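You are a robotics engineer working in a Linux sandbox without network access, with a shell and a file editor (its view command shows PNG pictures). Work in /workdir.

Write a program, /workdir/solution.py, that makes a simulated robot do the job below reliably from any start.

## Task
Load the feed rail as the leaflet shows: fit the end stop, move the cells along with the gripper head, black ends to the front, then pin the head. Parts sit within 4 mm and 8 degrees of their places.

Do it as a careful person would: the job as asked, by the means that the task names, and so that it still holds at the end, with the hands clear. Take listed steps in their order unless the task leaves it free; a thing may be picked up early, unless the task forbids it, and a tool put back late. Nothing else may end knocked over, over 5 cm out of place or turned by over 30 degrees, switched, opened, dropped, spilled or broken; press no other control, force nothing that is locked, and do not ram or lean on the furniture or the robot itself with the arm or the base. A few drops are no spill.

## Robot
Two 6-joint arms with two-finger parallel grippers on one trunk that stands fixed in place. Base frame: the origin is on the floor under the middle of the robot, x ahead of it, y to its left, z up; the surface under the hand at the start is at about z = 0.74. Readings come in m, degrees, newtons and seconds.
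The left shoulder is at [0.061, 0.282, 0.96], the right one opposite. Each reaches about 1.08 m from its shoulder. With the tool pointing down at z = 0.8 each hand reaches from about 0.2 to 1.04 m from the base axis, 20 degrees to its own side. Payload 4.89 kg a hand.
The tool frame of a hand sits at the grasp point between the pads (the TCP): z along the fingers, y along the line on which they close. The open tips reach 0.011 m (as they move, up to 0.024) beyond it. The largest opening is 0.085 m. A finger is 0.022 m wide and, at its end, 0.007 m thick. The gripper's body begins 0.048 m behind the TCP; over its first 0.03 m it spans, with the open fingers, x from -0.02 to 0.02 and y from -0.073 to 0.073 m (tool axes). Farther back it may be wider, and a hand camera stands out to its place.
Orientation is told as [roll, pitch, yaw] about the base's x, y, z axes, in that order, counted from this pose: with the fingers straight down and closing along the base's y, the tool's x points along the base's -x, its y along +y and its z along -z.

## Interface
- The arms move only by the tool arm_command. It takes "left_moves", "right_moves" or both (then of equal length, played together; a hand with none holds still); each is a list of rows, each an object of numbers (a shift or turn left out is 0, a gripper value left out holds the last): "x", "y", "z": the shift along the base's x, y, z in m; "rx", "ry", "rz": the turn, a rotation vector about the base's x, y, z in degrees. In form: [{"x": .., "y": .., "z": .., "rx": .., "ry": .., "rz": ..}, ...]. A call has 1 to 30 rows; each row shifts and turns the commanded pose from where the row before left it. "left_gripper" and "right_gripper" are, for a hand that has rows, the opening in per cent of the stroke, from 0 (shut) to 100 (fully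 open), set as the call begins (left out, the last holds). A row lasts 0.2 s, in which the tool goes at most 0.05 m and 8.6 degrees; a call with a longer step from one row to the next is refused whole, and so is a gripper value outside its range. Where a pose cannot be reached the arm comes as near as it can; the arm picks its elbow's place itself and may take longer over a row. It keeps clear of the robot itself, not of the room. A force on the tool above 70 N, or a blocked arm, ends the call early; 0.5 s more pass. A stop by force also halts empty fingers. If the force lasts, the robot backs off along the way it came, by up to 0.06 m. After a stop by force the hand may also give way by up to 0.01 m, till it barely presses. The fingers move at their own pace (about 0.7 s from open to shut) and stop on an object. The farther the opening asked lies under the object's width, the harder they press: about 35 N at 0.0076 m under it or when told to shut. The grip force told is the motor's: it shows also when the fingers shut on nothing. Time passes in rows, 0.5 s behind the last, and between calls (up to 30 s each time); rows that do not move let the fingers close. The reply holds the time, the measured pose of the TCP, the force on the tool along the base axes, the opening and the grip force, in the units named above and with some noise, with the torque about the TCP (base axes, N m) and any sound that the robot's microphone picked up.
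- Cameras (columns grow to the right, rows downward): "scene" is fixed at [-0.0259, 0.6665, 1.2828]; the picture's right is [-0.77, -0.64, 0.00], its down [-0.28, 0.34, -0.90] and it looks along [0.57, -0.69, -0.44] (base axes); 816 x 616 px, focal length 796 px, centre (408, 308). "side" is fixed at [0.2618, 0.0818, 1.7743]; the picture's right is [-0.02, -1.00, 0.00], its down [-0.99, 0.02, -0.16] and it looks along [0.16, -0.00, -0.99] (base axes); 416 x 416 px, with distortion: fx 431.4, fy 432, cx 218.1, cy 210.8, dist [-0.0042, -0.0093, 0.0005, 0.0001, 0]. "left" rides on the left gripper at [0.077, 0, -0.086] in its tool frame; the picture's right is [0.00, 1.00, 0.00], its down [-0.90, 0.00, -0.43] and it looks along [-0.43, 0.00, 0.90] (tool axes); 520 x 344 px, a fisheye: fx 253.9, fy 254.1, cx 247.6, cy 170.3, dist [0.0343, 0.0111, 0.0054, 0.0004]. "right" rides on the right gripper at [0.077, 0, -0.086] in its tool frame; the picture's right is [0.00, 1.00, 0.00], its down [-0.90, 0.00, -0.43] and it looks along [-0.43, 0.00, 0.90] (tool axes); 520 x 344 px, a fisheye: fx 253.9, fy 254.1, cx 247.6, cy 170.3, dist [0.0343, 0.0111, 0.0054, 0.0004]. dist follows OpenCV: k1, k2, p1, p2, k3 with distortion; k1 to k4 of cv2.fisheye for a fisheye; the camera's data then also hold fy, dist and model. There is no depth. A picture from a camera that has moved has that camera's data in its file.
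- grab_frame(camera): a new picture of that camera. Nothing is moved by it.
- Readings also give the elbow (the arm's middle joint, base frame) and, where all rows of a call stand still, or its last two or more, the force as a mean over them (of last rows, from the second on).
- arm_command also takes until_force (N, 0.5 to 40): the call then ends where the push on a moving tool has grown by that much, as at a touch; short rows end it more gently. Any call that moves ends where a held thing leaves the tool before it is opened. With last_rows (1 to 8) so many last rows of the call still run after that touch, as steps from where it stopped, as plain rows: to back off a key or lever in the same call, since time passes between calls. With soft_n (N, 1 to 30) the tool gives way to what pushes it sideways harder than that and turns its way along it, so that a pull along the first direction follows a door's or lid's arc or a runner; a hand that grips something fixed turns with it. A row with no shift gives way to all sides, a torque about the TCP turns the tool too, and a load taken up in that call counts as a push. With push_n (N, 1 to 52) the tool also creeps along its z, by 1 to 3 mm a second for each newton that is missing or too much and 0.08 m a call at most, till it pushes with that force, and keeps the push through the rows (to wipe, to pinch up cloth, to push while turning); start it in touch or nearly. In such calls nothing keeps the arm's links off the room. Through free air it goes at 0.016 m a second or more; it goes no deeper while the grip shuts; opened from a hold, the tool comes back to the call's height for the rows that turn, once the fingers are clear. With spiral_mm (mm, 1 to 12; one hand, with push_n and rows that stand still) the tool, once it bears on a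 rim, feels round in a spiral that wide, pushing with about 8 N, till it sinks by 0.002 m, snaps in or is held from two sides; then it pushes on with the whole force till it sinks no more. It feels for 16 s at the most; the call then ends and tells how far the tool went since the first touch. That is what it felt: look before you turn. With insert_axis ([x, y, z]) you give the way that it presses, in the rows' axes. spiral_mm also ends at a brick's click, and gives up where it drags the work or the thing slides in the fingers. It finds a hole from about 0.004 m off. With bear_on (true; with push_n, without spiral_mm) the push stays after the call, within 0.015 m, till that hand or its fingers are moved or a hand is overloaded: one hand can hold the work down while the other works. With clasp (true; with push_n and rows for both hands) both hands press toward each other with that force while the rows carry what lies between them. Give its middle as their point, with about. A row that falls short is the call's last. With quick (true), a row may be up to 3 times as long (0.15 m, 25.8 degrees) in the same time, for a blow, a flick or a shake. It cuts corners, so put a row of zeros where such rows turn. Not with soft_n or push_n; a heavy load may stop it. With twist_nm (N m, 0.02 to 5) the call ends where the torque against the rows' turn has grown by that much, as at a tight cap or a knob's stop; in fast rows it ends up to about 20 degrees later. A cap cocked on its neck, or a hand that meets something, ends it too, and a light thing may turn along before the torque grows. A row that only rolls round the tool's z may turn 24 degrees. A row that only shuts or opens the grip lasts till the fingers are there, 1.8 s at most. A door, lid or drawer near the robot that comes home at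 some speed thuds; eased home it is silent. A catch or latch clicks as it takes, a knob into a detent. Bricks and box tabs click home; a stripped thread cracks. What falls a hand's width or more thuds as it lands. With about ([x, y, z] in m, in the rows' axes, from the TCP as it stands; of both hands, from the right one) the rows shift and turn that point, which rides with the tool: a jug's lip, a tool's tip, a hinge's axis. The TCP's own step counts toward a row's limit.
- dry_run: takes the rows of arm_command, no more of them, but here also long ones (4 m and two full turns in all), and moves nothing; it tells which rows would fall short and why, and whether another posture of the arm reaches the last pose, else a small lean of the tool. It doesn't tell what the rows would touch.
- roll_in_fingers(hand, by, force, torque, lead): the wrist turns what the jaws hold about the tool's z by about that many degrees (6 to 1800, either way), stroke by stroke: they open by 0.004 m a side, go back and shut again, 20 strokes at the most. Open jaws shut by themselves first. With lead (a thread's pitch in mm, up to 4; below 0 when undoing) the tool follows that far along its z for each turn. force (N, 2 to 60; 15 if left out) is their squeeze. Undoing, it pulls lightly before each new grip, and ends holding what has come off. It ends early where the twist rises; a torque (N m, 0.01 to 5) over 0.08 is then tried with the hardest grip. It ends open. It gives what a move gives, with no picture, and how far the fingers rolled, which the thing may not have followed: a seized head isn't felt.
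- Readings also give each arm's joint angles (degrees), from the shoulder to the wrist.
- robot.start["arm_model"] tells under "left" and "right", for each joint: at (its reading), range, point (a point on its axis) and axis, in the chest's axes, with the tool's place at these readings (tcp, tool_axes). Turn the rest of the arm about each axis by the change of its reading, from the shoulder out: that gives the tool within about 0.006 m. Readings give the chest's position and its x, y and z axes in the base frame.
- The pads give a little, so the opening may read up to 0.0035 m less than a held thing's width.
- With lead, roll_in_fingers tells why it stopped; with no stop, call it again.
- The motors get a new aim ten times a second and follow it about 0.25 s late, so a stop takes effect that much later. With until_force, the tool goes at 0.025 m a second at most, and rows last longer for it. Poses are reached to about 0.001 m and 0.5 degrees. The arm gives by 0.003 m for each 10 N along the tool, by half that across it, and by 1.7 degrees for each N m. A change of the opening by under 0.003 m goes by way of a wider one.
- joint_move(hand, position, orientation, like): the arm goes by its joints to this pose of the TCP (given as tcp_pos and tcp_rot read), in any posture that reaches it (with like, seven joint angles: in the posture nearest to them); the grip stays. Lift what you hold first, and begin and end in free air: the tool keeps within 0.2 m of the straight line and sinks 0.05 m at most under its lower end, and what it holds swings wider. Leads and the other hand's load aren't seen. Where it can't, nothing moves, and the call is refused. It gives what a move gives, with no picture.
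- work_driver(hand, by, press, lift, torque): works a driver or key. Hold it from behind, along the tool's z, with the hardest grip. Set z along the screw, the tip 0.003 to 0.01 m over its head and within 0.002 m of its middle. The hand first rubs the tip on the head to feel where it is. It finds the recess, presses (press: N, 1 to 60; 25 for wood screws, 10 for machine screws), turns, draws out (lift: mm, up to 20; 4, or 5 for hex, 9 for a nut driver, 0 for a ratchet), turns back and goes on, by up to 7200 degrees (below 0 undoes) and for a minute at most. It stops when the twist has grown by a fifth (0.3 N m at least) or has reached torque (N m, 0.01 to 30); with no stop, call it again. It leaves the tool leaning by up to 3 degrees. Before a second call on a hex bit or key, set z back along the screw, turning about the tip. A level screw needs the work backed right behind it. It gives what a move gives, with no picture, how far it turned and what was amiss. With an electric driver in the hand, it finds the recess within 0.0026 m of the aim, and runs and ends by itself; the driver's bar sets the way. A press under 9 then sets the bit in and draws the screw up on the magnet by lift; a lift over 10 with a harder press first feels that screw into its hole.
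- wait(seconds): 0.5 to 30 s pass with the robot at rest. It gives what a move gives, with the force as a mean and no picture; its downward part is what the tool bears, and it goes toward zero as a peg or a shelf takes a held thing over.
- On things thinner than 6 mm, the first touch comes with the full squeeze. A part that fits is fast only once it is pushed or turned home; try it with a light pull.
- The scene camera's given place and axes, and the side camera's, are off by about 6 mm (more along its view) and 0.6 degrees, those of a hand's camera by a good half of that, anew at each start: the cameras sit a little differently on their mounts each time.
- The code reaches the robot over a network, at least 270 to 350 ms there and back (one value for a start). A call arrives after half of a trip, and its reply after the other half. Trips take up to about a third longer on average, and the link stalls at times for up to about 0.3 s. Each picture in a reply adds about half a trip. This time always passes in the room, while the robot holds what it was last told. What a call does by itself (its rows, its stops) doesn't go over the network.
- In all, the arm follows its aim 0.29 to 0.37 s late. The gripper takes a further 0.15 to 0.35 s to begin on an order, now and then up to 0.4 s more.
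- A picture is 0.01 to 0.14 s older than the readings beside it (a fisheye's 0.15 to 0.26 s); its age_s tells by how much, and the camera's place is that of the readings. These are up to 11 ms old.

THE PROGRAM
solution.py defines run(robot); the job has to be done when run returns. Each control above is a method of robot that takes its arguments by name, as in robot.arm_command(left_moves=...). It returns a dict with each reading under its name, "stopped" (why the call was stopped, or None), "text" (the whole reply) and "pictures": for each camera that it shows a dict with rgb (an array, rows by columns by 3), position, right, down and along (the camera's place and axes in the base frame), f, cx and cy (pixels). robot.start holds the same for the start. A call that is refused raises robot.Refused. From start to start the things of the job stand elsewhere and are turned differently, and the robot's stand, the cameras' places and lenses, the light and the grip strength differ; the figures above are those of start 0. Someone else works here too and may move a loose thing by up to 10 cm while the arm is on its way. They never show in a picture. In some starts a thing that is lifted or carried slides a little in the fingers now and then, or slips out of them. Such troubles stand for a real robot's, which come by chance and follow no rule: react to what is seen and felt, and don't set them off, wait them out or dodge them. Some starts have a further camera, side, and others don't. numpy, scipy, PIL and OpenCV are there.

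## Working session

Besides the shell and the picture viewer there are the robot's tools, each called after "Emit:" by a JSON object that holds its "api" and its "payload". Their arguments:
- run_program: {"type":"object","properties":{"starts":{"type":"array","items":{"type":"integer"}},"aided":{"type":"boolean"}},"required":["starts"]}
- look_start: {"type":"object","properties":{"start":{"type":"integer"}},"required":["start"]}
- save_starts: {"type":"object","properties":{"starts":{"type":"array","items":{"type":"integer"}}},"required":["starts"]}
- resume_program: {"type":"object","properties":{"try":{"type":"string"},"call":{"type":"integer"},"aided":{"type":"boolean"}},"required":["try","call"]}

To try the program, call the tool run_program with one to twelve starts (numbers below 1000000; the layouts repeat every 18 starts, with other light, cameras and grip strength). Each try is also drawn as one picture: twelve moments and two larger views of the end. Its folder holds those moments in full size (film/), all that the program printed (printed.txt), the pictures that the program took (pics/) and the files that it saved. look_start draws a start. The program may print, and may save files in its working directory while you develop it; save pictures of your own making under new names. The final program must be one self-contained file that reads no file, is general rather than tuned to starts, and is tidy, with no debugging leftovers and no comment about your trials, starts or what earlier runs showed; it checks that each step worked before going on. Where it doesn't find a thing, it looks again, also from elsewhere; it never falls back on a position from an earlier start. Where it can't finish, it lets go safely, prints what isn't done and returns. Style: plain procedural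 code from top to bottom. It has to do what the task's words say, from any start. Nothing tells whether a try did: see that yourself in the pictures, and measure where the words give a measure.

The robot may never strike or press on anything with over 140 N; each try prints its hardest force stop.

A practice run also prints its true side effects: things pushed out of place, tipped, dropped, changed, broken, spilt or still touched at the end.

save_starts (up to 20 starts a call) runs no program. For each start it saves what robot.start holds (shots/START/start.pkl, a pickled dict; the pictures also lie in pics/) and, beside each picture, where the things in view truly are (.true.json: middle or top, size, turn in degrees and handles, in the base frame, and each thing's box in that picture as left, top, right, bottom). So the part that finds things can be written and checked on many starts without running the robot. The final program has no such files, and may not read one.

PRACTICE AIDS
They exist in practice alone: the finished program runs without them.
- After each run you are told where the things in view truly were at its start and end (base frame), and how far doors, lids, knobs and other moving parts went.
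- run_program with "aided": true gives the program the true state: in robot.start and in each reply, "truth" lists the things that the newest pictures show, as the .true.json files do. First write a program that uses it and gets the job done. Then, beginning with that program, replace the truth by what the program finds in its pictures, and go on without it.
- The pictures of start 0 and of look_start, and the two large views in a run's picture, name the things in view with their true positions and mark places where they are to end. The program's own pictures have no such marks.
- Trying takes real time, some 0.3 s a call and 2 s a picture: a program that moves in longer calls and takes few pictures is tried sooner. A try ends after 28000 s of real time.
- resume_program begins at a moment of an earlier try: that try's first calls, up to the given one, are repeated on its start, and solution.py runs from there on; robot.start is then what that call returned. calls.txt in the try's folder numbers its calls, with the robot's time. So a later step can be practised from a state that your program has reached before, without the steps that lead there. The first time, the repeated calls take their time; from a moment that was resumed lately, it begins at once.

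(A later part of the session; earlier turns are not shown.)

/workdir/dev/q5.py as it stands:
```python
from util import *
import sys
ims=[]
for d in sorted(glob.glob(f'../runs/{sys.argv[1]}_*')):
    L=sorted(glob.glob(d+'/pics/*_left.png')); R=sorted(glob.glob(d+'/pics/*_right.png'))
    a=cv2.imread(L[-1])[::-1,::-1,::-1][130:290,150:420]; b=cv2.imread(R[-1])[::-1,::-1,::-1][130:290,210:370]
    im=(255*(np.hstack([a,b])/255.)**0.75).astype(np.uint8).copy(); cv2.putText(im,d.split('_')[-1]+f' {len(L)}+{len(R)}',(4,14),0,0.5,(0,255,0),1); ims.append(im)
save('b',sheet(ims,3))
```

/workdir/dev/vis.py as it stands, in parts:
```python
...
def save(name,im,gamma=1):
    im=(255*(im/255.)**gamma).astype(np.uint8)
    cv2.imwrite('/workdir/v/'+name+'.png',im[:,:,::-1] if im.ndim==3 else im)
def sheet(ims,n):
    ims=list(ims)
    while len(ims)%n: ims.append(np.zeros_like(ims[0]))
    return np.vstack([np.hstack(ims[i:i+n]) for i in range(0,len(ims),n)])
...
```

View /workdir/v/b.png

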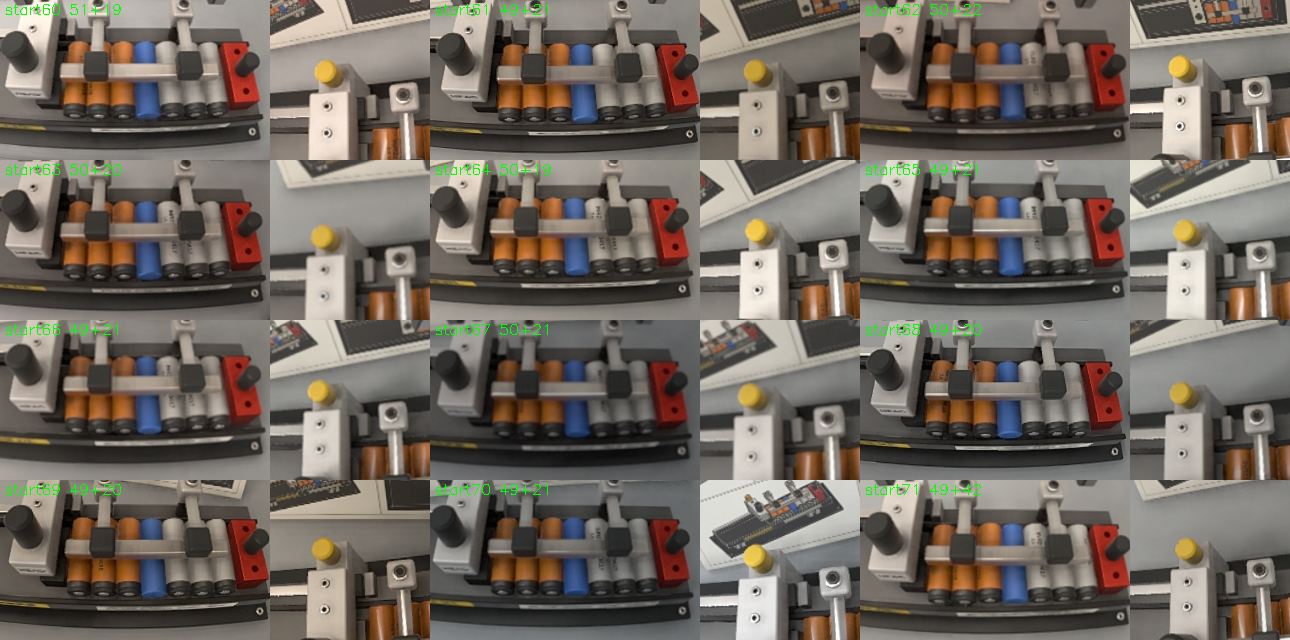

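View /workdir/v/a.png

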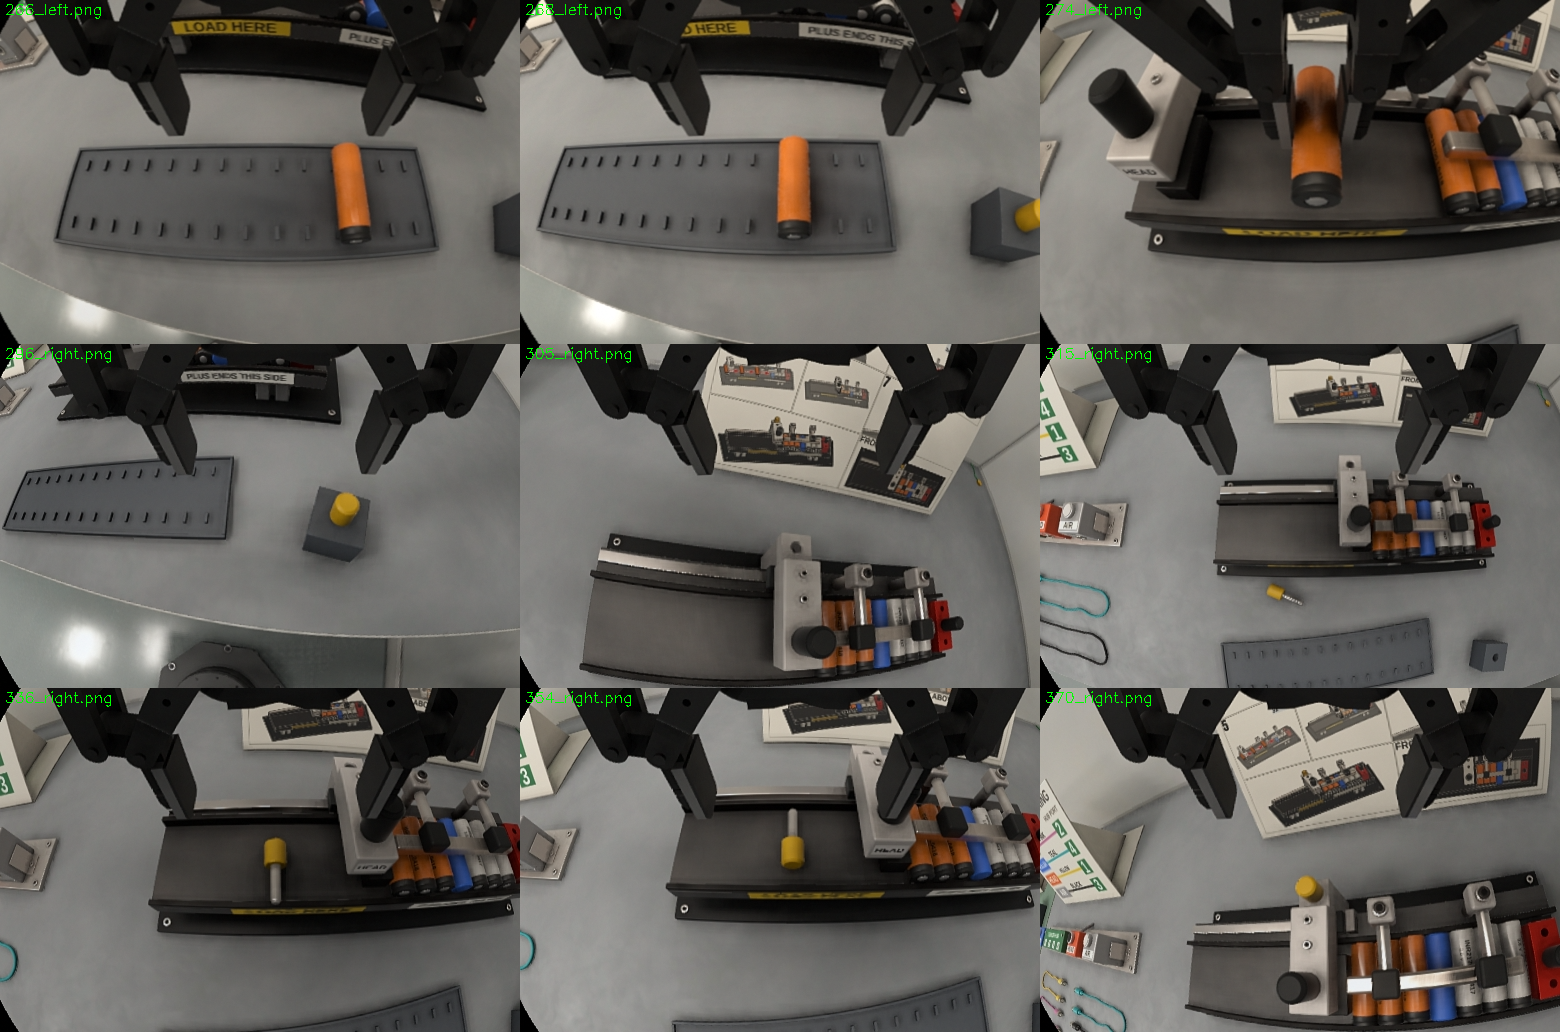

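Emit:
{"api": "run_program", "payload": {"starts": [72,73,74,75,76,77,1004,20011,300016,444444,765432,987653], "aided": false}}

```text
start 72: the program ran to its end; ended at 619 s after 250 calls; force stops 0; side effects: none; picture: runs/022_start72/film.png
truly, at the start (base frame, m): trial cell middle [0.35, 0.178, 0.756], turned -80.0 degrees; trial cell middle [0.371, 0.054, 0.756], turned -80.0 degrees; trial cell middle [0.385, -0.029, 0.756], turned -80.0 degrees; round lot divider middle [0.357, 0.137, 0.756], turned -80.0 degrees; trial cell middle [0.343, 0.22, 0.756], turned -80.0 degrees; trial cell middle [0.364, 0.096, 0.756], turned -80.0 degrees; trial cell middle [0.378, 0.013, 0.756], turned -80.0 degrees; end stop middle [0.377, -0.122, 0.766], turned -74.0 degrees; lock pin middle [0.351, -0.213, 0.773], turned -57.0 degrees; sliding gripper head middle [0.555, 0.182, 0.828], slid to 0.0 (shut 0.0, open 0.149); pin block middle [0.351, -0.213, 0.759], turned -57.0 degrees; leaflet middle [0.789, 0.026, 0.873], turned -78.0 degrees
truly, at the end (base frame, m): trial cell middle [0.533, -0.086, 0.807], turned 90.0 degrees; trial cell middle [0.532, -0.108, 0.807], turned 90.0 degrees; trial cell middle [0.533, -0.129, 0.807], turned -90.0 degrees; round lot divider middle [0.533, -0.065, 0.807], turned -90.0 degrees; trial cell middle [0.533, -0.044, 0.807], turned -90.0 degrees; trial cell middle [0.533, -0.001, 0.807], turned 90.0 degrees; trial cell middle [0.533, -0.022, 0.807], turned 90.0 degrees; end stop middle [0.532, -0.153, 0.822], turned -90.0 degrees; lock pin middle [0.61, 0.034, 0.827], turned -69.0 degrees; pin block middle [0.351, -0.213, 0.759], turned -57.0 degrees
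truly, parts that move: sliding gripper head slides from 0 (shut) to 149 (open) mm: 0 at the start, 0 to 149.2 on the way, 149.2 at the end
The rail is loaded and the head is pinned.

start 73: the program ran to its end; ended at 722 s after 294 calls; force stops 0; side effects: none; picture: runs/022_start73/film.png
truly, at the start (base frame, m): trial cell middle [0.425, 0.141, 0.756], turned -97.0 degrees; trial cell middle [0.41, 0.015, 0.756], turned -97.0 degrees; trial cell middle [0.401, -0.068, 0.756], turned -97.0 degrees; round lot divider middle [0.42, 0.099, 0.756], turned -97.0 degrees; trial cell middle [0.43, 0.182, 0.756], turned -97.0 degrees; trial cell middle [0.415, 0.057, 0.756], turned -97.0 degrees; trial cell middle [0.406, -0.026, 0.756], turned -97.0 degrees; end stop middle [0.443, -0.149, 0.766], turned -93.0 degrees; lock pin middle [0.441, -0.207, 0.773], turned -109.0 degrees; sliding gripper head middle [0.605, 0.182, 0.828], slid to 0.0 (shut 0.0, open 0.149); pin block middle [0.441, -0.207, 0.759], turned -109.0 degrees; grooved cell tray middle [0.415, 0.057, 0.744], turned -97.0 degrees
truly, at the end (base frame, m): trial cell middle [0.583, -0.129, 0.807], turned -88.0 degrees; trial cell middle [0.583, -0.107, 0.807], turned 92.0 degrees; trial cell middle [0.583, -0.085, 0.807], turned 90.0 degrees; round lot divider middle [0.583, -0.064, 0.807], turned -90.0 degrees; trial cell middle [0.583, -0.042, 0.807], turned 90.0 degrees; trial cell middle [0.583, -0.021, 0.807], turned -90.0 degrees; trial cell middle [0.583, 0.0, 0.807], turned -90.0 degrees; end stop middle [0.582, -0.153, 0.822], turned 90.0 degrees; lock pin middle [0.66, 0.035, 0.827], turned -110.0 degrees; pin block middle [0.441, -0.207, 0.759], turned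 -109.0 degrees
truly, parts that move: sliding gripper head slides from 0 (shut) to 149 (open) mm: 0 at the start, 0 to 149.2 on the way, 149.1 at the end
The rail is loaded and the head is pinned.

start 74: the program ran to its end; ended at 634 s after 256 calls; force stops 0; side effects: none; picture: runs/022_start74/film.png
truly, at the start (base frame, m): trial cell middle [0.346, 0.212, 0.756], turned -90.0 degrees; trial cell middle [0.347, 0.086, 0.756], turned -90.0 degrees; trial cell middle [0.347, 0.002, 0.756], turned -90.0 degrees; round lot divider middle [0.346, 0.17, 0.756], turned -90.0 degrees; trial cell middle [0.346, 0.254, 0.756], turned -90.0 degrees; trial cell middle [0.346, 0.128, 0.756], turned -90.0 degrees; trial cell middle [0.347, 0.044, 0.756], turned -90.0 degrees; end stop middle [0.303, -0.08, 0.766], turned -74.0 degrees; lock pin middle [0.402, -0.237, 0.766], turned -24.0 degrees; sliding gripper head middle [0.505, 0.182, 0.828], slid to 0.0 (shut 0.0, open 0.149); wiring chart middle [0.721, 0.74, 0.873], turned -90.0 degrees; leaflet middle [0.726, 0.06, 0.873], turned -91.0 degrees; pin block middle [0.349, -0.208, 0.759], turned -90.0 degrees
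truly, at the end (base frame, m): trial cell middle [0.481, -0.13, 0.807], turned -90.0 degrees; trial cell middle [0.483, -0.108, 0.807], turned 90.0 degrees; trial cell middle [0.483, -0.087, 0.807], turned 90.0 degrees; round lot divider middle [0.483, -0.066, 0.807], turned 90.0 degrees; trial cell middle [0.483, -0.044, 0.807], turned 90.0 degrees; trial cell middle [0.481, 0.0, 0.807], turned 90.0 degrees; trial cell middle [0.483, -0.022, 0.807], turned -90.0 degrees; end stop middle [0.482, -0.153, 0.822], turned -90.0 degrees; lock pin middle [0.56, 0.035, 0.827], turned -21.0 degrees; pin block middle [0.349, -0.208, 0.759], turned -90.0 degrees
truly, parts that move: sliding gripper head slides from 0 (shut) to 149 (open) mm: 0 at the start, 0 to 149.2 on the way, 149.2 at the end
The rail is loaded and the head is pinned.

start 75: the program ran to its end; ended at 646 s after 262 calls; force stops 0; side effects: none; picture: runs/022_start75/film.png
truly, at the start (base frame, m): trial cell middle [0.341, 0.167, 0.756], turned -104.0 degrees; trial cell middle [0.311, 0.045, 0.756], turned -104.0 degrees; trial cell middle [0.291, -0.037, 0.756], turned -104.0 degrees; round lot divider middle [0.331, 0.126, 0.756], turned -104.0 degrees; trial cell middle [0.351, 0.208, 0.756], turned -104.0 degrees; trial cell middle [0.321, 0.086, 0.756], turned -104.0 degrees; trial cell middle [0.301, 0.004, 0.756], turned -104.0 degrees; end stop middle [0.37, -0.134, 0.766], turned -81.0 degrees; lock pin middle [0.367, -0.23, 0.773], turned -116.0 degrees; sliding gripper head middle [0.505, 0.182, 0.828], slid to 0.0 (shut 0.0, open 0.149); leaflet middle [0.705, 0.122, 0.873], turned -81.0 degrees; pin block middle [0.367, -0.23, 0.759], turned -116.0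 degrees; wiring chart middle [0.721, 0.74, 0.873], turned -90.0 degrees
truly, at the end (base frame, m): trial cell middle [0.483, -0.108, 0.807], turned -90.0 degrees; trial cell middle [0.482, -0.087, 0.807], turned -90.0 degrees; trial cell middle [0.483, -0.13, 0.807], turned -90.0 degrees; round lot divider middle [0.483, -0.066, 0.807], turned -90.0 degrees; trial cell middle [0.483, -0.023, 0.807], turned 90.0 degrees; trial cell middle [0.482, 0.0, 0.807], turned 89.0 degrees; trial cell middle [0.483, -0.044, 0.807], turned -90.0 degrees; end stop middle [0.482, -0.153, 0.822], turned -90.0 degrees; lock pin middle [0.561, 0.035, 0.827], turned -111.0 degrees; pin block middle [0.367, -0.23, 0.759], turned -116.0 degrees
truly, parts that move: sliding gripper head slides from 0 (shut) to 149 (open) mm: 0 at the start, 0 to 149.2 on the way, 148.9 at the end
The rail is loaded and the head is pinned.

start 76: the program ran to its end; ended at 618 s after 250 calls; force stops 0; side effects: none; picture: runs/022_start76/film.png
truly, at the start (base frame, m): trial cell middle [0.406, 0.168, 0.756], turned -89.0 degrees; trial cell middle [0.407, 0.042, 0.756], turned -89.0 degrees; trial cell middle [0.408, -0.042, 0.756], turned -89.0 degrees; round lot divider middle [0.406, 0.126, 0.756], turned -89.0 degrees; trial cell middle [0.405, 0.21, 0.756], turned -89.0 degrees; trial cell middle [0.407, 0.084, 0.756], turned -89.0 degrees; trial cell middle [0.408, 0.0, 0.756], turned -89.0 degrees; end stop middle [0.557, -0.241, 0.766], turned -80.0 degrees; lock pin middle [0.443, -0.218, 0.773], turned -118.0 degrees; sliding gripper head middle [0.605, 0.182, 0.828], slid to 0.0 (shut 0.0, open 0.149); pin block middle [0.443, -0.218, 0.759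], turned -118.0 degrees; leaflet middle [0.837, -0.084, 0.873], turned -82.0 degrees; grooved cell tray middle [0.407, 0.084, 0.744], turned -89.0 degrees
truly, at the end (base frame, m): trial cell middle [0.583, -0.129, 0.807], turned -90.0 degrees; trial cell middle [0.583, -0.087, 0.807], turned -90.0 degrees; trial cell middle [0.582, -0.108, 0.807], turned -90.0 degrees; round lot divider middle [0.583, -0.066, 0.807], turned -90.0 degrees; trial cell middle [0.582, -0.044, 0.807], turned -91.0 degrees; trial cell middle [0.582, -0.023, 0.807], turned -90.0 degrees; trial cell middle [0.582, -0.001, 0.807], turned -90.0 degrees; end stop middle [0.582, -0.153, 0.822], turned -90.0 degrees; lock pin middle [0.66, 0.034, 0.827], turned -117.0 degrees; pin block middle [0.443, -0.218, 0.759], turned -118.0 degrees
truly, parts that move: sliding gripper head slides from 0 (shut) to 149 (open) mm: 0 at the start, 0 to 149.2 on the way, 149.2 at the end
The rail is loaded and the head is pinned.

start 77: the program ran to its end; ended at 668 s after 265 calls; force stops 0; side effects: none; picture: runs/022_start77/film.png
truly, at the start (base frame, m): trial cell middle [0.373, 0.145, 0.756], turned -85.0 degrees; trial cell middle [0.384, 0.019, 0.756], turned -85.0 degrees; trial cell middle [0.391, -0.065, 0.756], turned -85.0 degrees; round lot divider middle [0.376, 0.103, 0.756], turned -85.0 degrees; trial cell middle [0.369, 0.186, 0.756], turned -85.0 degrees; trial cell middle [0.38, 0.061, 0.756], turned -85.0 degrees; trial cell middle [0.387, -0.023, 0.756], turned -85.0 degrees; end stop middle [0.401, -0.134, 0.766], turned -96.0 degrees; lock pin middle [0.321, -0.205, 0.766], turned 164.0 degrees; sliding gripper head middle [0.555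, 0.132, 0.828], slid to 0.0 (shut 0.0, open 0.149); pin block middle [0.399, -0.258, 0.759], turned -90.0 degrees; leaflet middle [0.749, -0.14, 0.873], turned -92.0 degrees; grooved cell tray middle [0.38, 0.061, 0.744], turned -85.0 degrees
truly, at the end (base frame, m): trial cell middle [0.531, -0.179, 0.807], turned -92.0 degrees; trial cell middle [0.531, -0.157, 0.807], turned 88.0 degrees; trial cell middle [0.532, -0.135, 0.807], turned 90.0 degrees; round lot divider middle [0.532, -0.114, 0.807], turned -90.0 degrees; trial cell middle [0.533, -0.092, 0.807], turned -90.0 degrees; trial cell middle [0.533, -0.05, 0.807], turned 90.0 degrees; trial cell middle [0.533, -0.071, 0.807], turned 90.0 degrees; end stop middle [0.532, -0.203, 0.822], turned -90.0 degrees; lock pin middle [0.61, -0.015, 0.827], turned 161.0 degrees; pin block middle [0.399, -0.258, 0.759], turned -90.0 degrees
truly, parts that move: sliding gripper head slides from 0 (shut) to 149 (open) mm: 0 at the start, 0 to 149.2 on the way, 148.9 at the end
The rail is loaded and the head is pinned.

start 1004: the program ran to its end; ended at 646 s after 254 calls; force stops 0; side effects: none; picture: runs/022_start1004/film.png
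truly, at the start (base frame, m): trial cell middle [0.359, 0.221, 0.756], turned -97.0 degrees; trial cell middle [0.344, 0.096, 0.756], turned -97.0 degrees; trial cell middle [0.334, 0.012, 0.756], turned -97.0 degrees; round lot divider middle [0.354, 0.179, 0.756], turned -97.0 degrees; trial cell middle [0.364, 0.263, 0.756], turned -97.0 degrees; trial cell middle [0.349, 0.138, 0.756], turned -97.0 degrees; trial cell middle [0.339, 0.054, 0.756], turned -97.0 degrees; end stop middle [0.343, -0.096, 0.766], turned -94.0 degrees; lock pin middle [0.482, -0.257, 0.773], turned -53.0 degrees; sliding gripper head middle [0.505, 0.182, 0.828], slid to 0.0 (shut 0.0, open 0.149); pin block middle [0.482, -0.257, 0.759], turned -53.0 degrees; leaflet middle [0.769, 0.031, 0.873], turned -87.0 degrees
truly, at the end (base frame, m): trial cell middle [0.482, -0.129, 0.807], turned -90.0 degrees; trial cell middle [0.483, -0.108, 0.807], turned 90.0 degrees; trial cell middle [0.483, -0.086, 0.807], turned 90.0 degrees; round lot divider middle [0.483, -0.065, 0.807], turned -90.0 degrees; trial cell middle [0.483, -0.022, 0.807], turned 90.0 degrees; trial cell middle [0.483, 0.0, 0.807], turned 90.0 degrees; trial cell middle [0.483, -0.044, 0.807], turned 90.0 degrees; end stop middle [0.482, -0.153, 0.822], turned -90.0 degrees; lock pin middle [0.561, 0.035, 0.827], turned -56.0 degrees; pin block middle [0.482, -0.257, 0.759], turned -53.0 degrees
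truly, parts that move: sliding gripper head slides from 0 (shut) to 149 (open) mm: 0 at the start, 0 to 149.2 on the way, 149.2 at the end
The rail is loaded and the head is pinned.

start 20011: the program ran to its end; ended at 654 s after 265 calls; force stops 0; side effects: none; picture: runs/022_start20011/film.png
truly, at the start (base frame, m): trial cell middle [0.387, 0.149, 0.756], turned -85.0 degrees; trial cell middle [0.399, 0.023, 0.756], turned -85.0 degrees; trial cell middle [0.407, -0.06, 0.756], turned -85.0 degrees; round lot divider middle [0.391, 0.107, 0.756], turned -85.0 degrees; trial cell middle [0.383, 0.191, 0.756], turned -85.0 degrees; trial cell middle [0.395, 0.065, 0.756], turned -85.0 degrees; trial cell middle [0.403, -0.018, 0.756], turned -85.0 degrees; end stop middle [0.395, -0.176, 0.766], turned -111.0 degrees; lock pin middle [0.428, -0.268, 0.773], turned -58.0 degrees; sliding gripper head middle [0.555, 0.182, 0.828], slid to 0.0 (shut 0.0, open 0.149); pin block middle [0.428, -0.268, 0.759], turned -58.0 degrees; leaflet middle [0.77, 0.02, 0.873], turned -85.0 degrees
truly, at the end (base frame, m): trial cell middle [0.531, -0.129, 0.807], turned -90.0 degrees; trial cell middle [0.533, -0.108, 0.807], turned 90.0 degrees; trial cell middle [0.532, -0.086, 0.807], turned 90.0 degrees; round lot divider middle [0.533, -0.065, 0.807], turned -90.0 degrees; trial cell middle [0.532, -0.043, 0.807], turned -90.0 degrees; trial cell middle [0.533, -0.021, 0.807], turned -91.0 degrees; trial cell middle [0.533, 0.0, 0.807], turned -91.0 degrees; end stop middle [0.532, -0.153, 0.822], turned -90.0 degrees; lock pin middle [0.61, 0.036, 0.827], turned -56.0 degrees; pin block middle [0.428, -0.268, 0.759], turned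 -58.0 degrees
truly, parts that move: sliding gripper head slides from 0 (shut) to 149 (open) mm: 0 at the start, 0 to 149.2 on the way, 148.2 at the end
The rail is loaded and the head is pinned.

start 300016: the program ran to its end; ended at 642 s after 254 calls; force stops 0; side effects: none; picture: runs/022_start300016/film.png
truly, at the start (base frame, m): trial cell middle [0.356, 0.217, 0.756], turned -98.0 degrees; trial cell middle [0.338, 0.092, 0.756], turned -98.0 degrees; trial cell middle [0.326, 0.009, 0.756], turned -98.0 degrees; round lot divider middle [0.35, 0.175, 0.756], turned -98.0 degrees; trial cell middle [0.362, 0.259, 0.756], turned -98.0 degrees; trial cell middle [0.344, 0.134, 0.756], turned -98.0 degrees; trial cell middle [0.332, 0.051, 0.756], turned -98.0 degrees; end stop middle [0.312, -0.066, 0.766], turned -84.0 degrees; lock pin middle [0.399, -0.279, 0.773], turned -107.0 degrees; sliding gripper head middle [0.505, 0.182, 0.828], slid to 0.0 (shut 0.0, open 0.149); leaflet middle [0.727, 0.107, 0.873], turned -75.0 degrees; pin block middle [0.399, -0.279, 0.759], turned -107.0 degrees
truly, at the end (base frame, m): trial cell middle [0.483, -0.129, 0.807], turned -90.0 degrees; trial cell middle [0.483, -0.086, 0.807], turned -90.0 degrees; trial cell middle [0.482, -0.108, 0.807], turned -90.0 degrees; round lot divider middle [0.483, -0.065, 0.807], turned -90.0 degrees; trial cell middle [0.483, -0.044, 0.807], turned -90.0 degrees; trial cell middle [0.483, -0.001, 0.807], turned -90.0 degrees; trial cell middle [0.482, -0.022, 0.807], turned 90.0 degrees; end stop middle [0.482, -0.153, 0.822], turned -90.0 degrees; lock pin middle [0.56, 0.035, 0.827], turned -108.0 degrees; pin block middle [0.399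, -0.279, 0.759], turned -107.0 degrees
truly, parts that move: sliding gripper head slides from 0 (shut) to 149 (open) mm: 0 at the start, 0 to 149.2 on the way, 149 at the end
The rail is loaded and the head is pinned.

start 444444: the program ran to its end; ended at 626 s after 250 calls; force stops 0; side effects: none; picture: runs/022_start444444/film.png
truly, at the start (base frame, m): trial cell middle [0.416, 0.116, 0.756], turned -90.0 degrees; trial cell middle [0.416, -0.01, 0.756], turned -90.0 degrees; trial cell middle [0.416, -0.094, 0.756], turned -90.0 degrees; round lot divider middle [0.416, 0.074, 0.756], turned -90.0 degrees; trial cell middle [0.416, 0.158, 0.756], turned -90.0 degrees; trial cell middle [0.416, 0.032, 0.756], turned -90.0 degrees; trial cell middle [0.416, -0.052, 0.756], turned -90.0 degrees; end stop middle [0.32, -0.131, 0.766], turned -69.0 degrees; lock pin middle [0.416, -0.273, 0.773], turned -85.0 degrees; sliding gripper head middle [0.555, 0.132, 0.828], slid to 0.0 (shut 0.0, open 0.149); pin block middle [0.416, -0.273, 0.759], turned -85.0 degrees; grooved cell tray middle [0.416, 0.032, 0.744], turned -90.0 degrees
truly, at the end (base frame, m): trial cell middle [0.532, -0.179, 0.807], turned -90.0 degrees; trial cell middle [0.533, -0.157, 0.807], turned 90.0 degrees; trial cell middle [0.532, -0.136, 0.807], turned 90.0 degrees; round lot divider middle [0.533, -0.115, 0.807], turned -90.0 degrees; trial cell middle [0.532, -0.093, 0.807], turned 90.0 degrees; trial cell middle [0.533, -0.05, 0.807], turned 90.0 degrees; trial cell middle [0.533, -0.072, 0.807], turned 90.0 degrees; end stop middle [0.532, -0.203, 0.822], turned -90.0 degrees; lock pin middle [0.61, -0.015, 0.827], turned -85.0 degrees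; pin block middle [0.416, -0.273, 0.759], turned -85.0 degrees
truly, parts that move: sliding gripper head slides from 0 (shut) to 149 (open) mm: 0 at the start, 0 to 149.2 on the way, 149.2 at the end
The rail is loaded and the head is pinned.

start 765432: the program ran to its end; ended at 614 s after 250 calls; force stops 0; side effects: none; picture: runs/022_start765432/film.png
truly, at the start (base frame, m): trial cell middle [0.35, 0.178, 0.756], turned -80.0 degrees; trial cell middle [0.371, 0.054, 0.756], turned -80.0 degrees; trial cell middle [0.385, -0.029, 0.756], turned -80.0 degrees; round lot divider middle [0.357, 0.137, 0.756], turned -80.0 degrees; trial cell middle [0.343, 0.22, 0.756], turned -80.0 degrees; trial cell middle [0.364, 0.096, 0.756], turned -80.0 degrees; trial cell middle [0.378, 0.013, 0.756], turned -80.0 degrees; end stop middle [0.377, -0.122, 0.766], turned -74.0 degrees; lock pin middle [0.351, -0.213, 0.773], turned -57.0 degrees; sliding gripper head middle [0.555, 0.182, 0.828], slid to 0.0 (shut 0.0, open 0.149); pin block middle [0.351, -0.213, 0.759], turned -57.0 degrees; leaflet middle [0.789, 0.026, 0.873], turned -78.0 degrees; grooved cell tray middle [0.364, 0.096, 0.744], turned -80.0 degrees
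truly, at the end (base frame, m): trial cell middle [0.533, -0.129, 0.807], turned -90.0 degrees; trial cell middle [0.533, -0.108, 0.807], turned 90.0 degrees; trial cell middle [0.533, -0.087, 0.807], turned 90.0 degrees; round lot divider middle [0.533, -0.065, 0.807], turned -90.0 degrees; trial cell middle [0.533, -0.044, 0.807], turned -90.0 degrees; trial cell middle [0.533, -0.023, 0.807], turned -90.0 degrees; trial cell middle [0.532, -0.001, 0.807], turned -90.0 degrees; end stop middle [0.532, -0.153, 0.822], turned -90.0 degrees; lock pin middle [0.611, 0.034, 0.827], turned -56.0 degrees; pin block middle [0.351, -0.213, 0.759], turned -57.0 degrees
truly, parts that move: sliding gripper head slides from 0 (shut) to 149 (open) mm: 0 at the start, 0 to 149.2 on the way, 149.2 at the end
The rail is loaded and the head is pinned.

start 987653: the program ran to its end; ended at 629 s after 254 calls; force stops 0; side effects: none; picture: runs/022_start987653/film.png
truly, at the start (base frame, m): trial cell middle [0.433, 0.16, 0.756], turned -94.0 degrees; trial cell middle [0.425, 0.034, 0.756], turned -94.0 degrees; trial cell middle [0.419, -0.05, 0.756], turned -94.0 degrees; round lot divider middle [0.43, 0.118, 0.756], turned -94.0 degrees; trial cell middle [0.436, 0.202, 0.756], turned -94.0 degrees; trial cell middle [0.427, 0.076, 0.756], turned -94.0 degrees; trial cell middle [0.422, -0.008, 0.756], turned -94.0 degrees; end stop middle [0.436, -0.16, 0.766], turned -76.0 degrees; lock pin middle [0.454, -0.237, 0.773], turned -72.0 degrees; sliding gripper head middle [0.605, 0.182, 0.828], slid to 0.0 (shut 0.0, open 0.149); pin block middle [0.454, -0.237, 0.759], turned -72.0 degrees; leaflet middle [0.84, -0.029, 0.873], turned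 -84.0 degrees; grooved cell tray middle [0.427, 0.076, 0.744], turned -94.0 degrees
truly, at the end (base frame, m): trial cell middle [0.582, -0.129, 0.807], turned -91.0 degrees; trial cell middle [0.581, -0.107, 0.807], turned 90.0 degrees; trial cell middle [0.583, -0.086, 0.807], turned 90.0 degrees; round lot divider middle [0.583, -0.064, 0.807], turned -90.0 degrees; trial cell middle [0.582, -0.043, 0.807], turned 90.0 degrees; trial cell middle [0.582, -0.022, 0.807], turned -90.0 degrees; trial cell middle [0.582, 0.0, 0.807], turned -90.0 degrees; end stop middle [0.582, -0.153, 0.822], turned -91.0 degrees; lock pin middle [0.66, 0.035, 0.827], turned -67.0 degrees; pin block middle [0.454, -0.237, 0.759], turned -72.0 degrees
truly, parts that move: sliding gripper head slides from 0 (shut) to 149 (open) mm: 0 at the start, 0 to 149.2 on the way, 149.1 at the end
The rail is loaded and the head is pinned.
```

```bash
cd /workdir/dev; export OMP_NUM_THREADS=1; python q5.py 022; python - <<'E'
import glob,re
for d in sorted(glob.glob('../runs/02[12]_*')):
    n=0; s=''
    for l in open(d+'/calls.txt'):
        if 'grab_frame' in l: s+='0123456789ABCDEFGHIJKLMN'[n]; n=0
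        elif 'arm_command' in l: n+=1
    print(d[8:].ljust(16),s)
E
cmp ../solution.py ../runs/022_start72/solution.py && cmp ../solution.py ../runs/021_start60/solution.py && echo same file; cat ../runs/02[12]_*/printed.txt | sort | uniq -c
```

```text
021_start60      02111121111111451211451811451811551811451811433518114518115517211551
021_start61      02111121111111451211451811451811551811451811451811551811451721111551
021_start62      0021111211111111145121145181155181145181145181145181155181145172115351
021_start63      02111121111111145121145181155181145181143518114518115518114517211551
021_start64      0211112111111145121145181155181145181145181145181145181153517211551
021_start65      02111121111111114512115518114518114518114518114518115518114517211551
021_start66      02111121111121433512114518115518124518114518114518115518114517211551
021_start67      002111121111111114512115518114518114518114518115518114518114517211551
021_start68      0211112111111114512114518114518115518114518114518114518115517211551
021_start69      0211112111111145121145181145181155181145181145181145181155172115351
021_start70      02111121111111114512114518115518114518114518114518115518114517211551
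021_start71      02111121111111511111145121155181145181145182145181155181145181145172115111111191119111561
022_start1004    0211112111111143512114518115518114518114518114518114518115517211551
022_start20011   0021111211111114335121145181155181145181145181245181155181145172115351
022_start300016  0211112111111143512114518114518115518114518114518114518115517211551
022_start444444  021111211111114512114518115518114518114518114518114518115517211551
022_start72      021111211111114512114518115518114518114518114518114518115517211551
022_start73      02111121111111115111111811533512114518115518114518114518114518115518114517211551
022_start74      00221111311111114512114518115518114518114518114518114518215517211551
022_start75      0211112111111111433512114518114518115518114518114518114518115517211551
022_start76      021111211111114512114518114518115518114518114518115518114517211551
022_start765432  021111211111114512114518115518114518114518114518115518114517211551
022_start77      0211112111111111451211451811551811451811451811451811451811551871211551
022_start987653  02111121111111114512114518115518114518114518114518115518114517211551
same file
     24 The rail is loaded and the head is pinned.
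```

View /workdir/v/b.png

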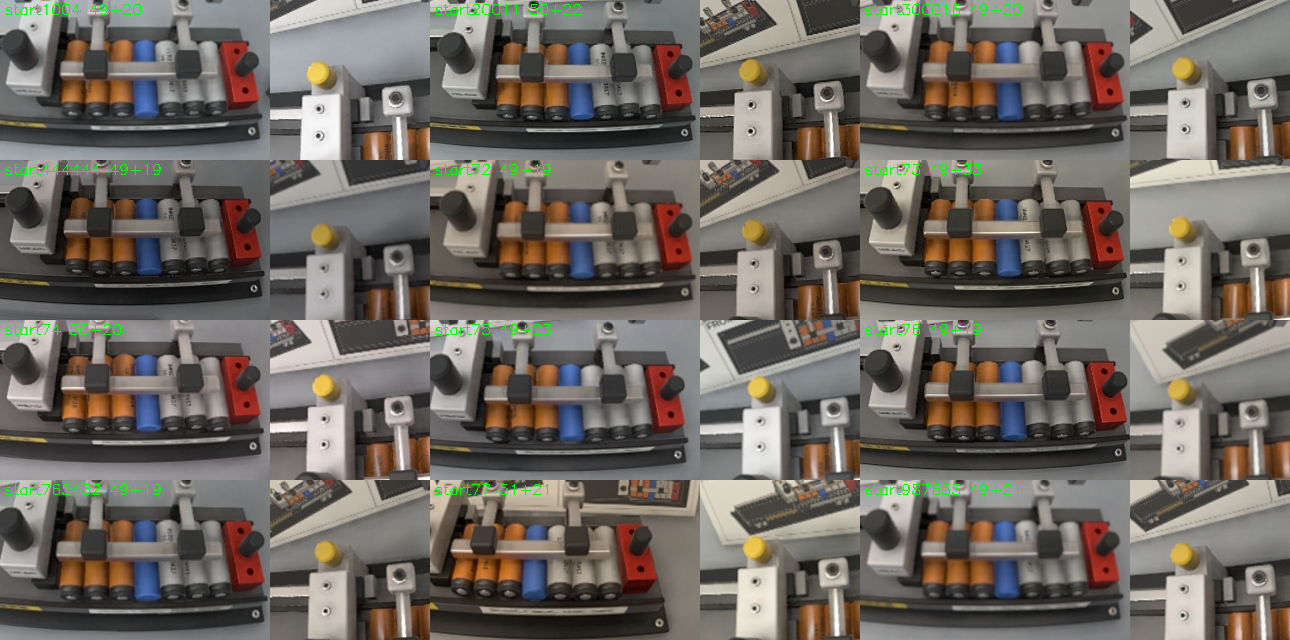

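```bash
cd /workdir/dev; export OMP_NUM_THREADS=1; cat > q6.py <<'E'
from util import *
ims=[]
for d,ks in (('021_start71',(14,15,20)),('022_start73',(16,21,24)),('022_start77',(-11,-10,-9))):
    fs=[f for f in sorted(glob.glob(f'../runs/{d}/pics/*.png')) if not f.split('/')[-1].startswith('000')]
    for k in ks:
        f=fs[k]; im=(255*(cv2.imread(f)[::-1,::-1,::-1]/255.)**0.8).astype(np.uint8).copy(); im=cv2.resize(im,None,fx=0.8,fy=0.8); cv2.putText(im,d[4:]+' '+f.split('/')[-1],(4,14),0,0.5,(0,255,0),1); ims.append(im)
save('a',sheet(ims,3))
E
python q6.py; tail -46 ../runs/022_start77/calls.txt | head -22 | awk '{printf "%s:%s%s ", $1,$2,($4=="grab_frame"?"g":"")}'
```

```text
220:546.2 221:553.1 222:553.5g 223:556.6 224:557.0g 225:561.6 226:564.4 227:566.0 228:573.1 229:576.4 230:578.4 231:580.3 232:582.5 233:582.8g 234:586.1 235:588.7 236:590.3 237:597.5 238:600.0 239:601.8 240:603.9 241:604.3g 
```

View /workdir/v/a.png

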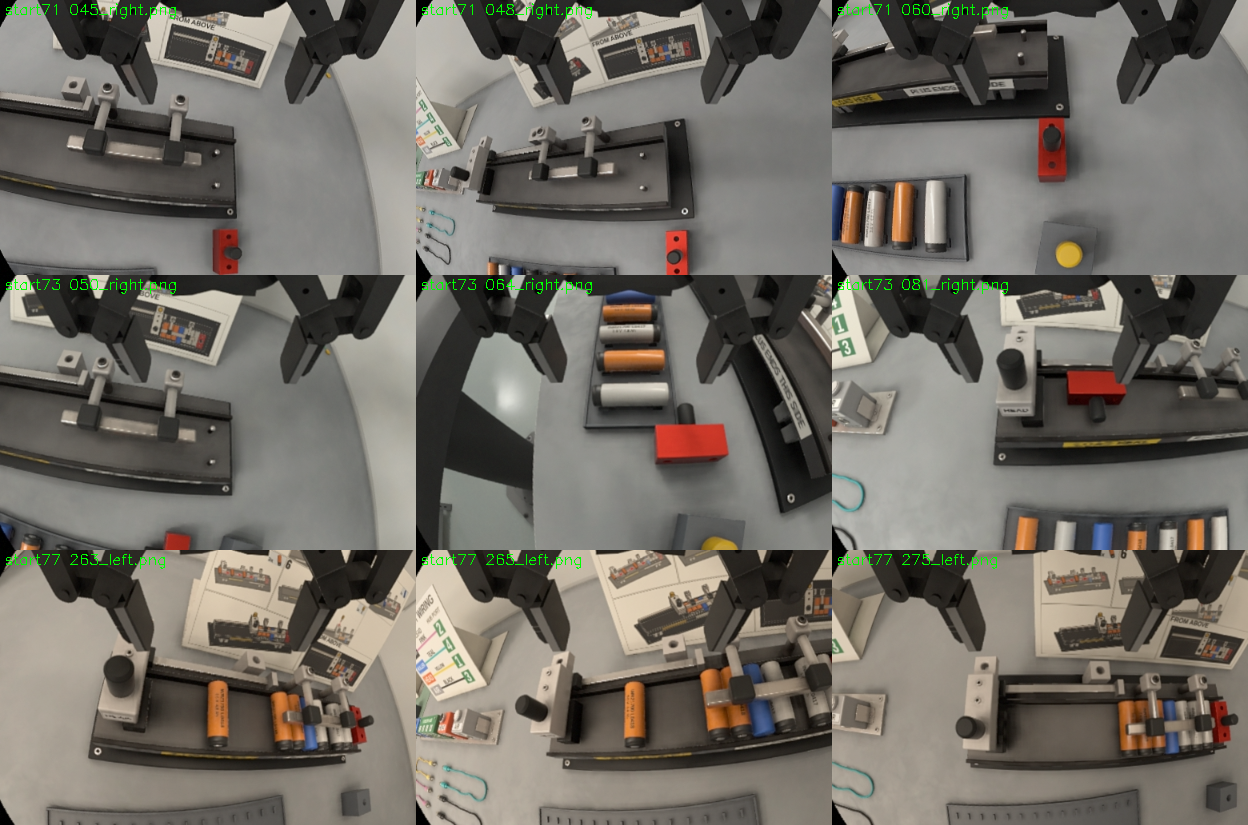

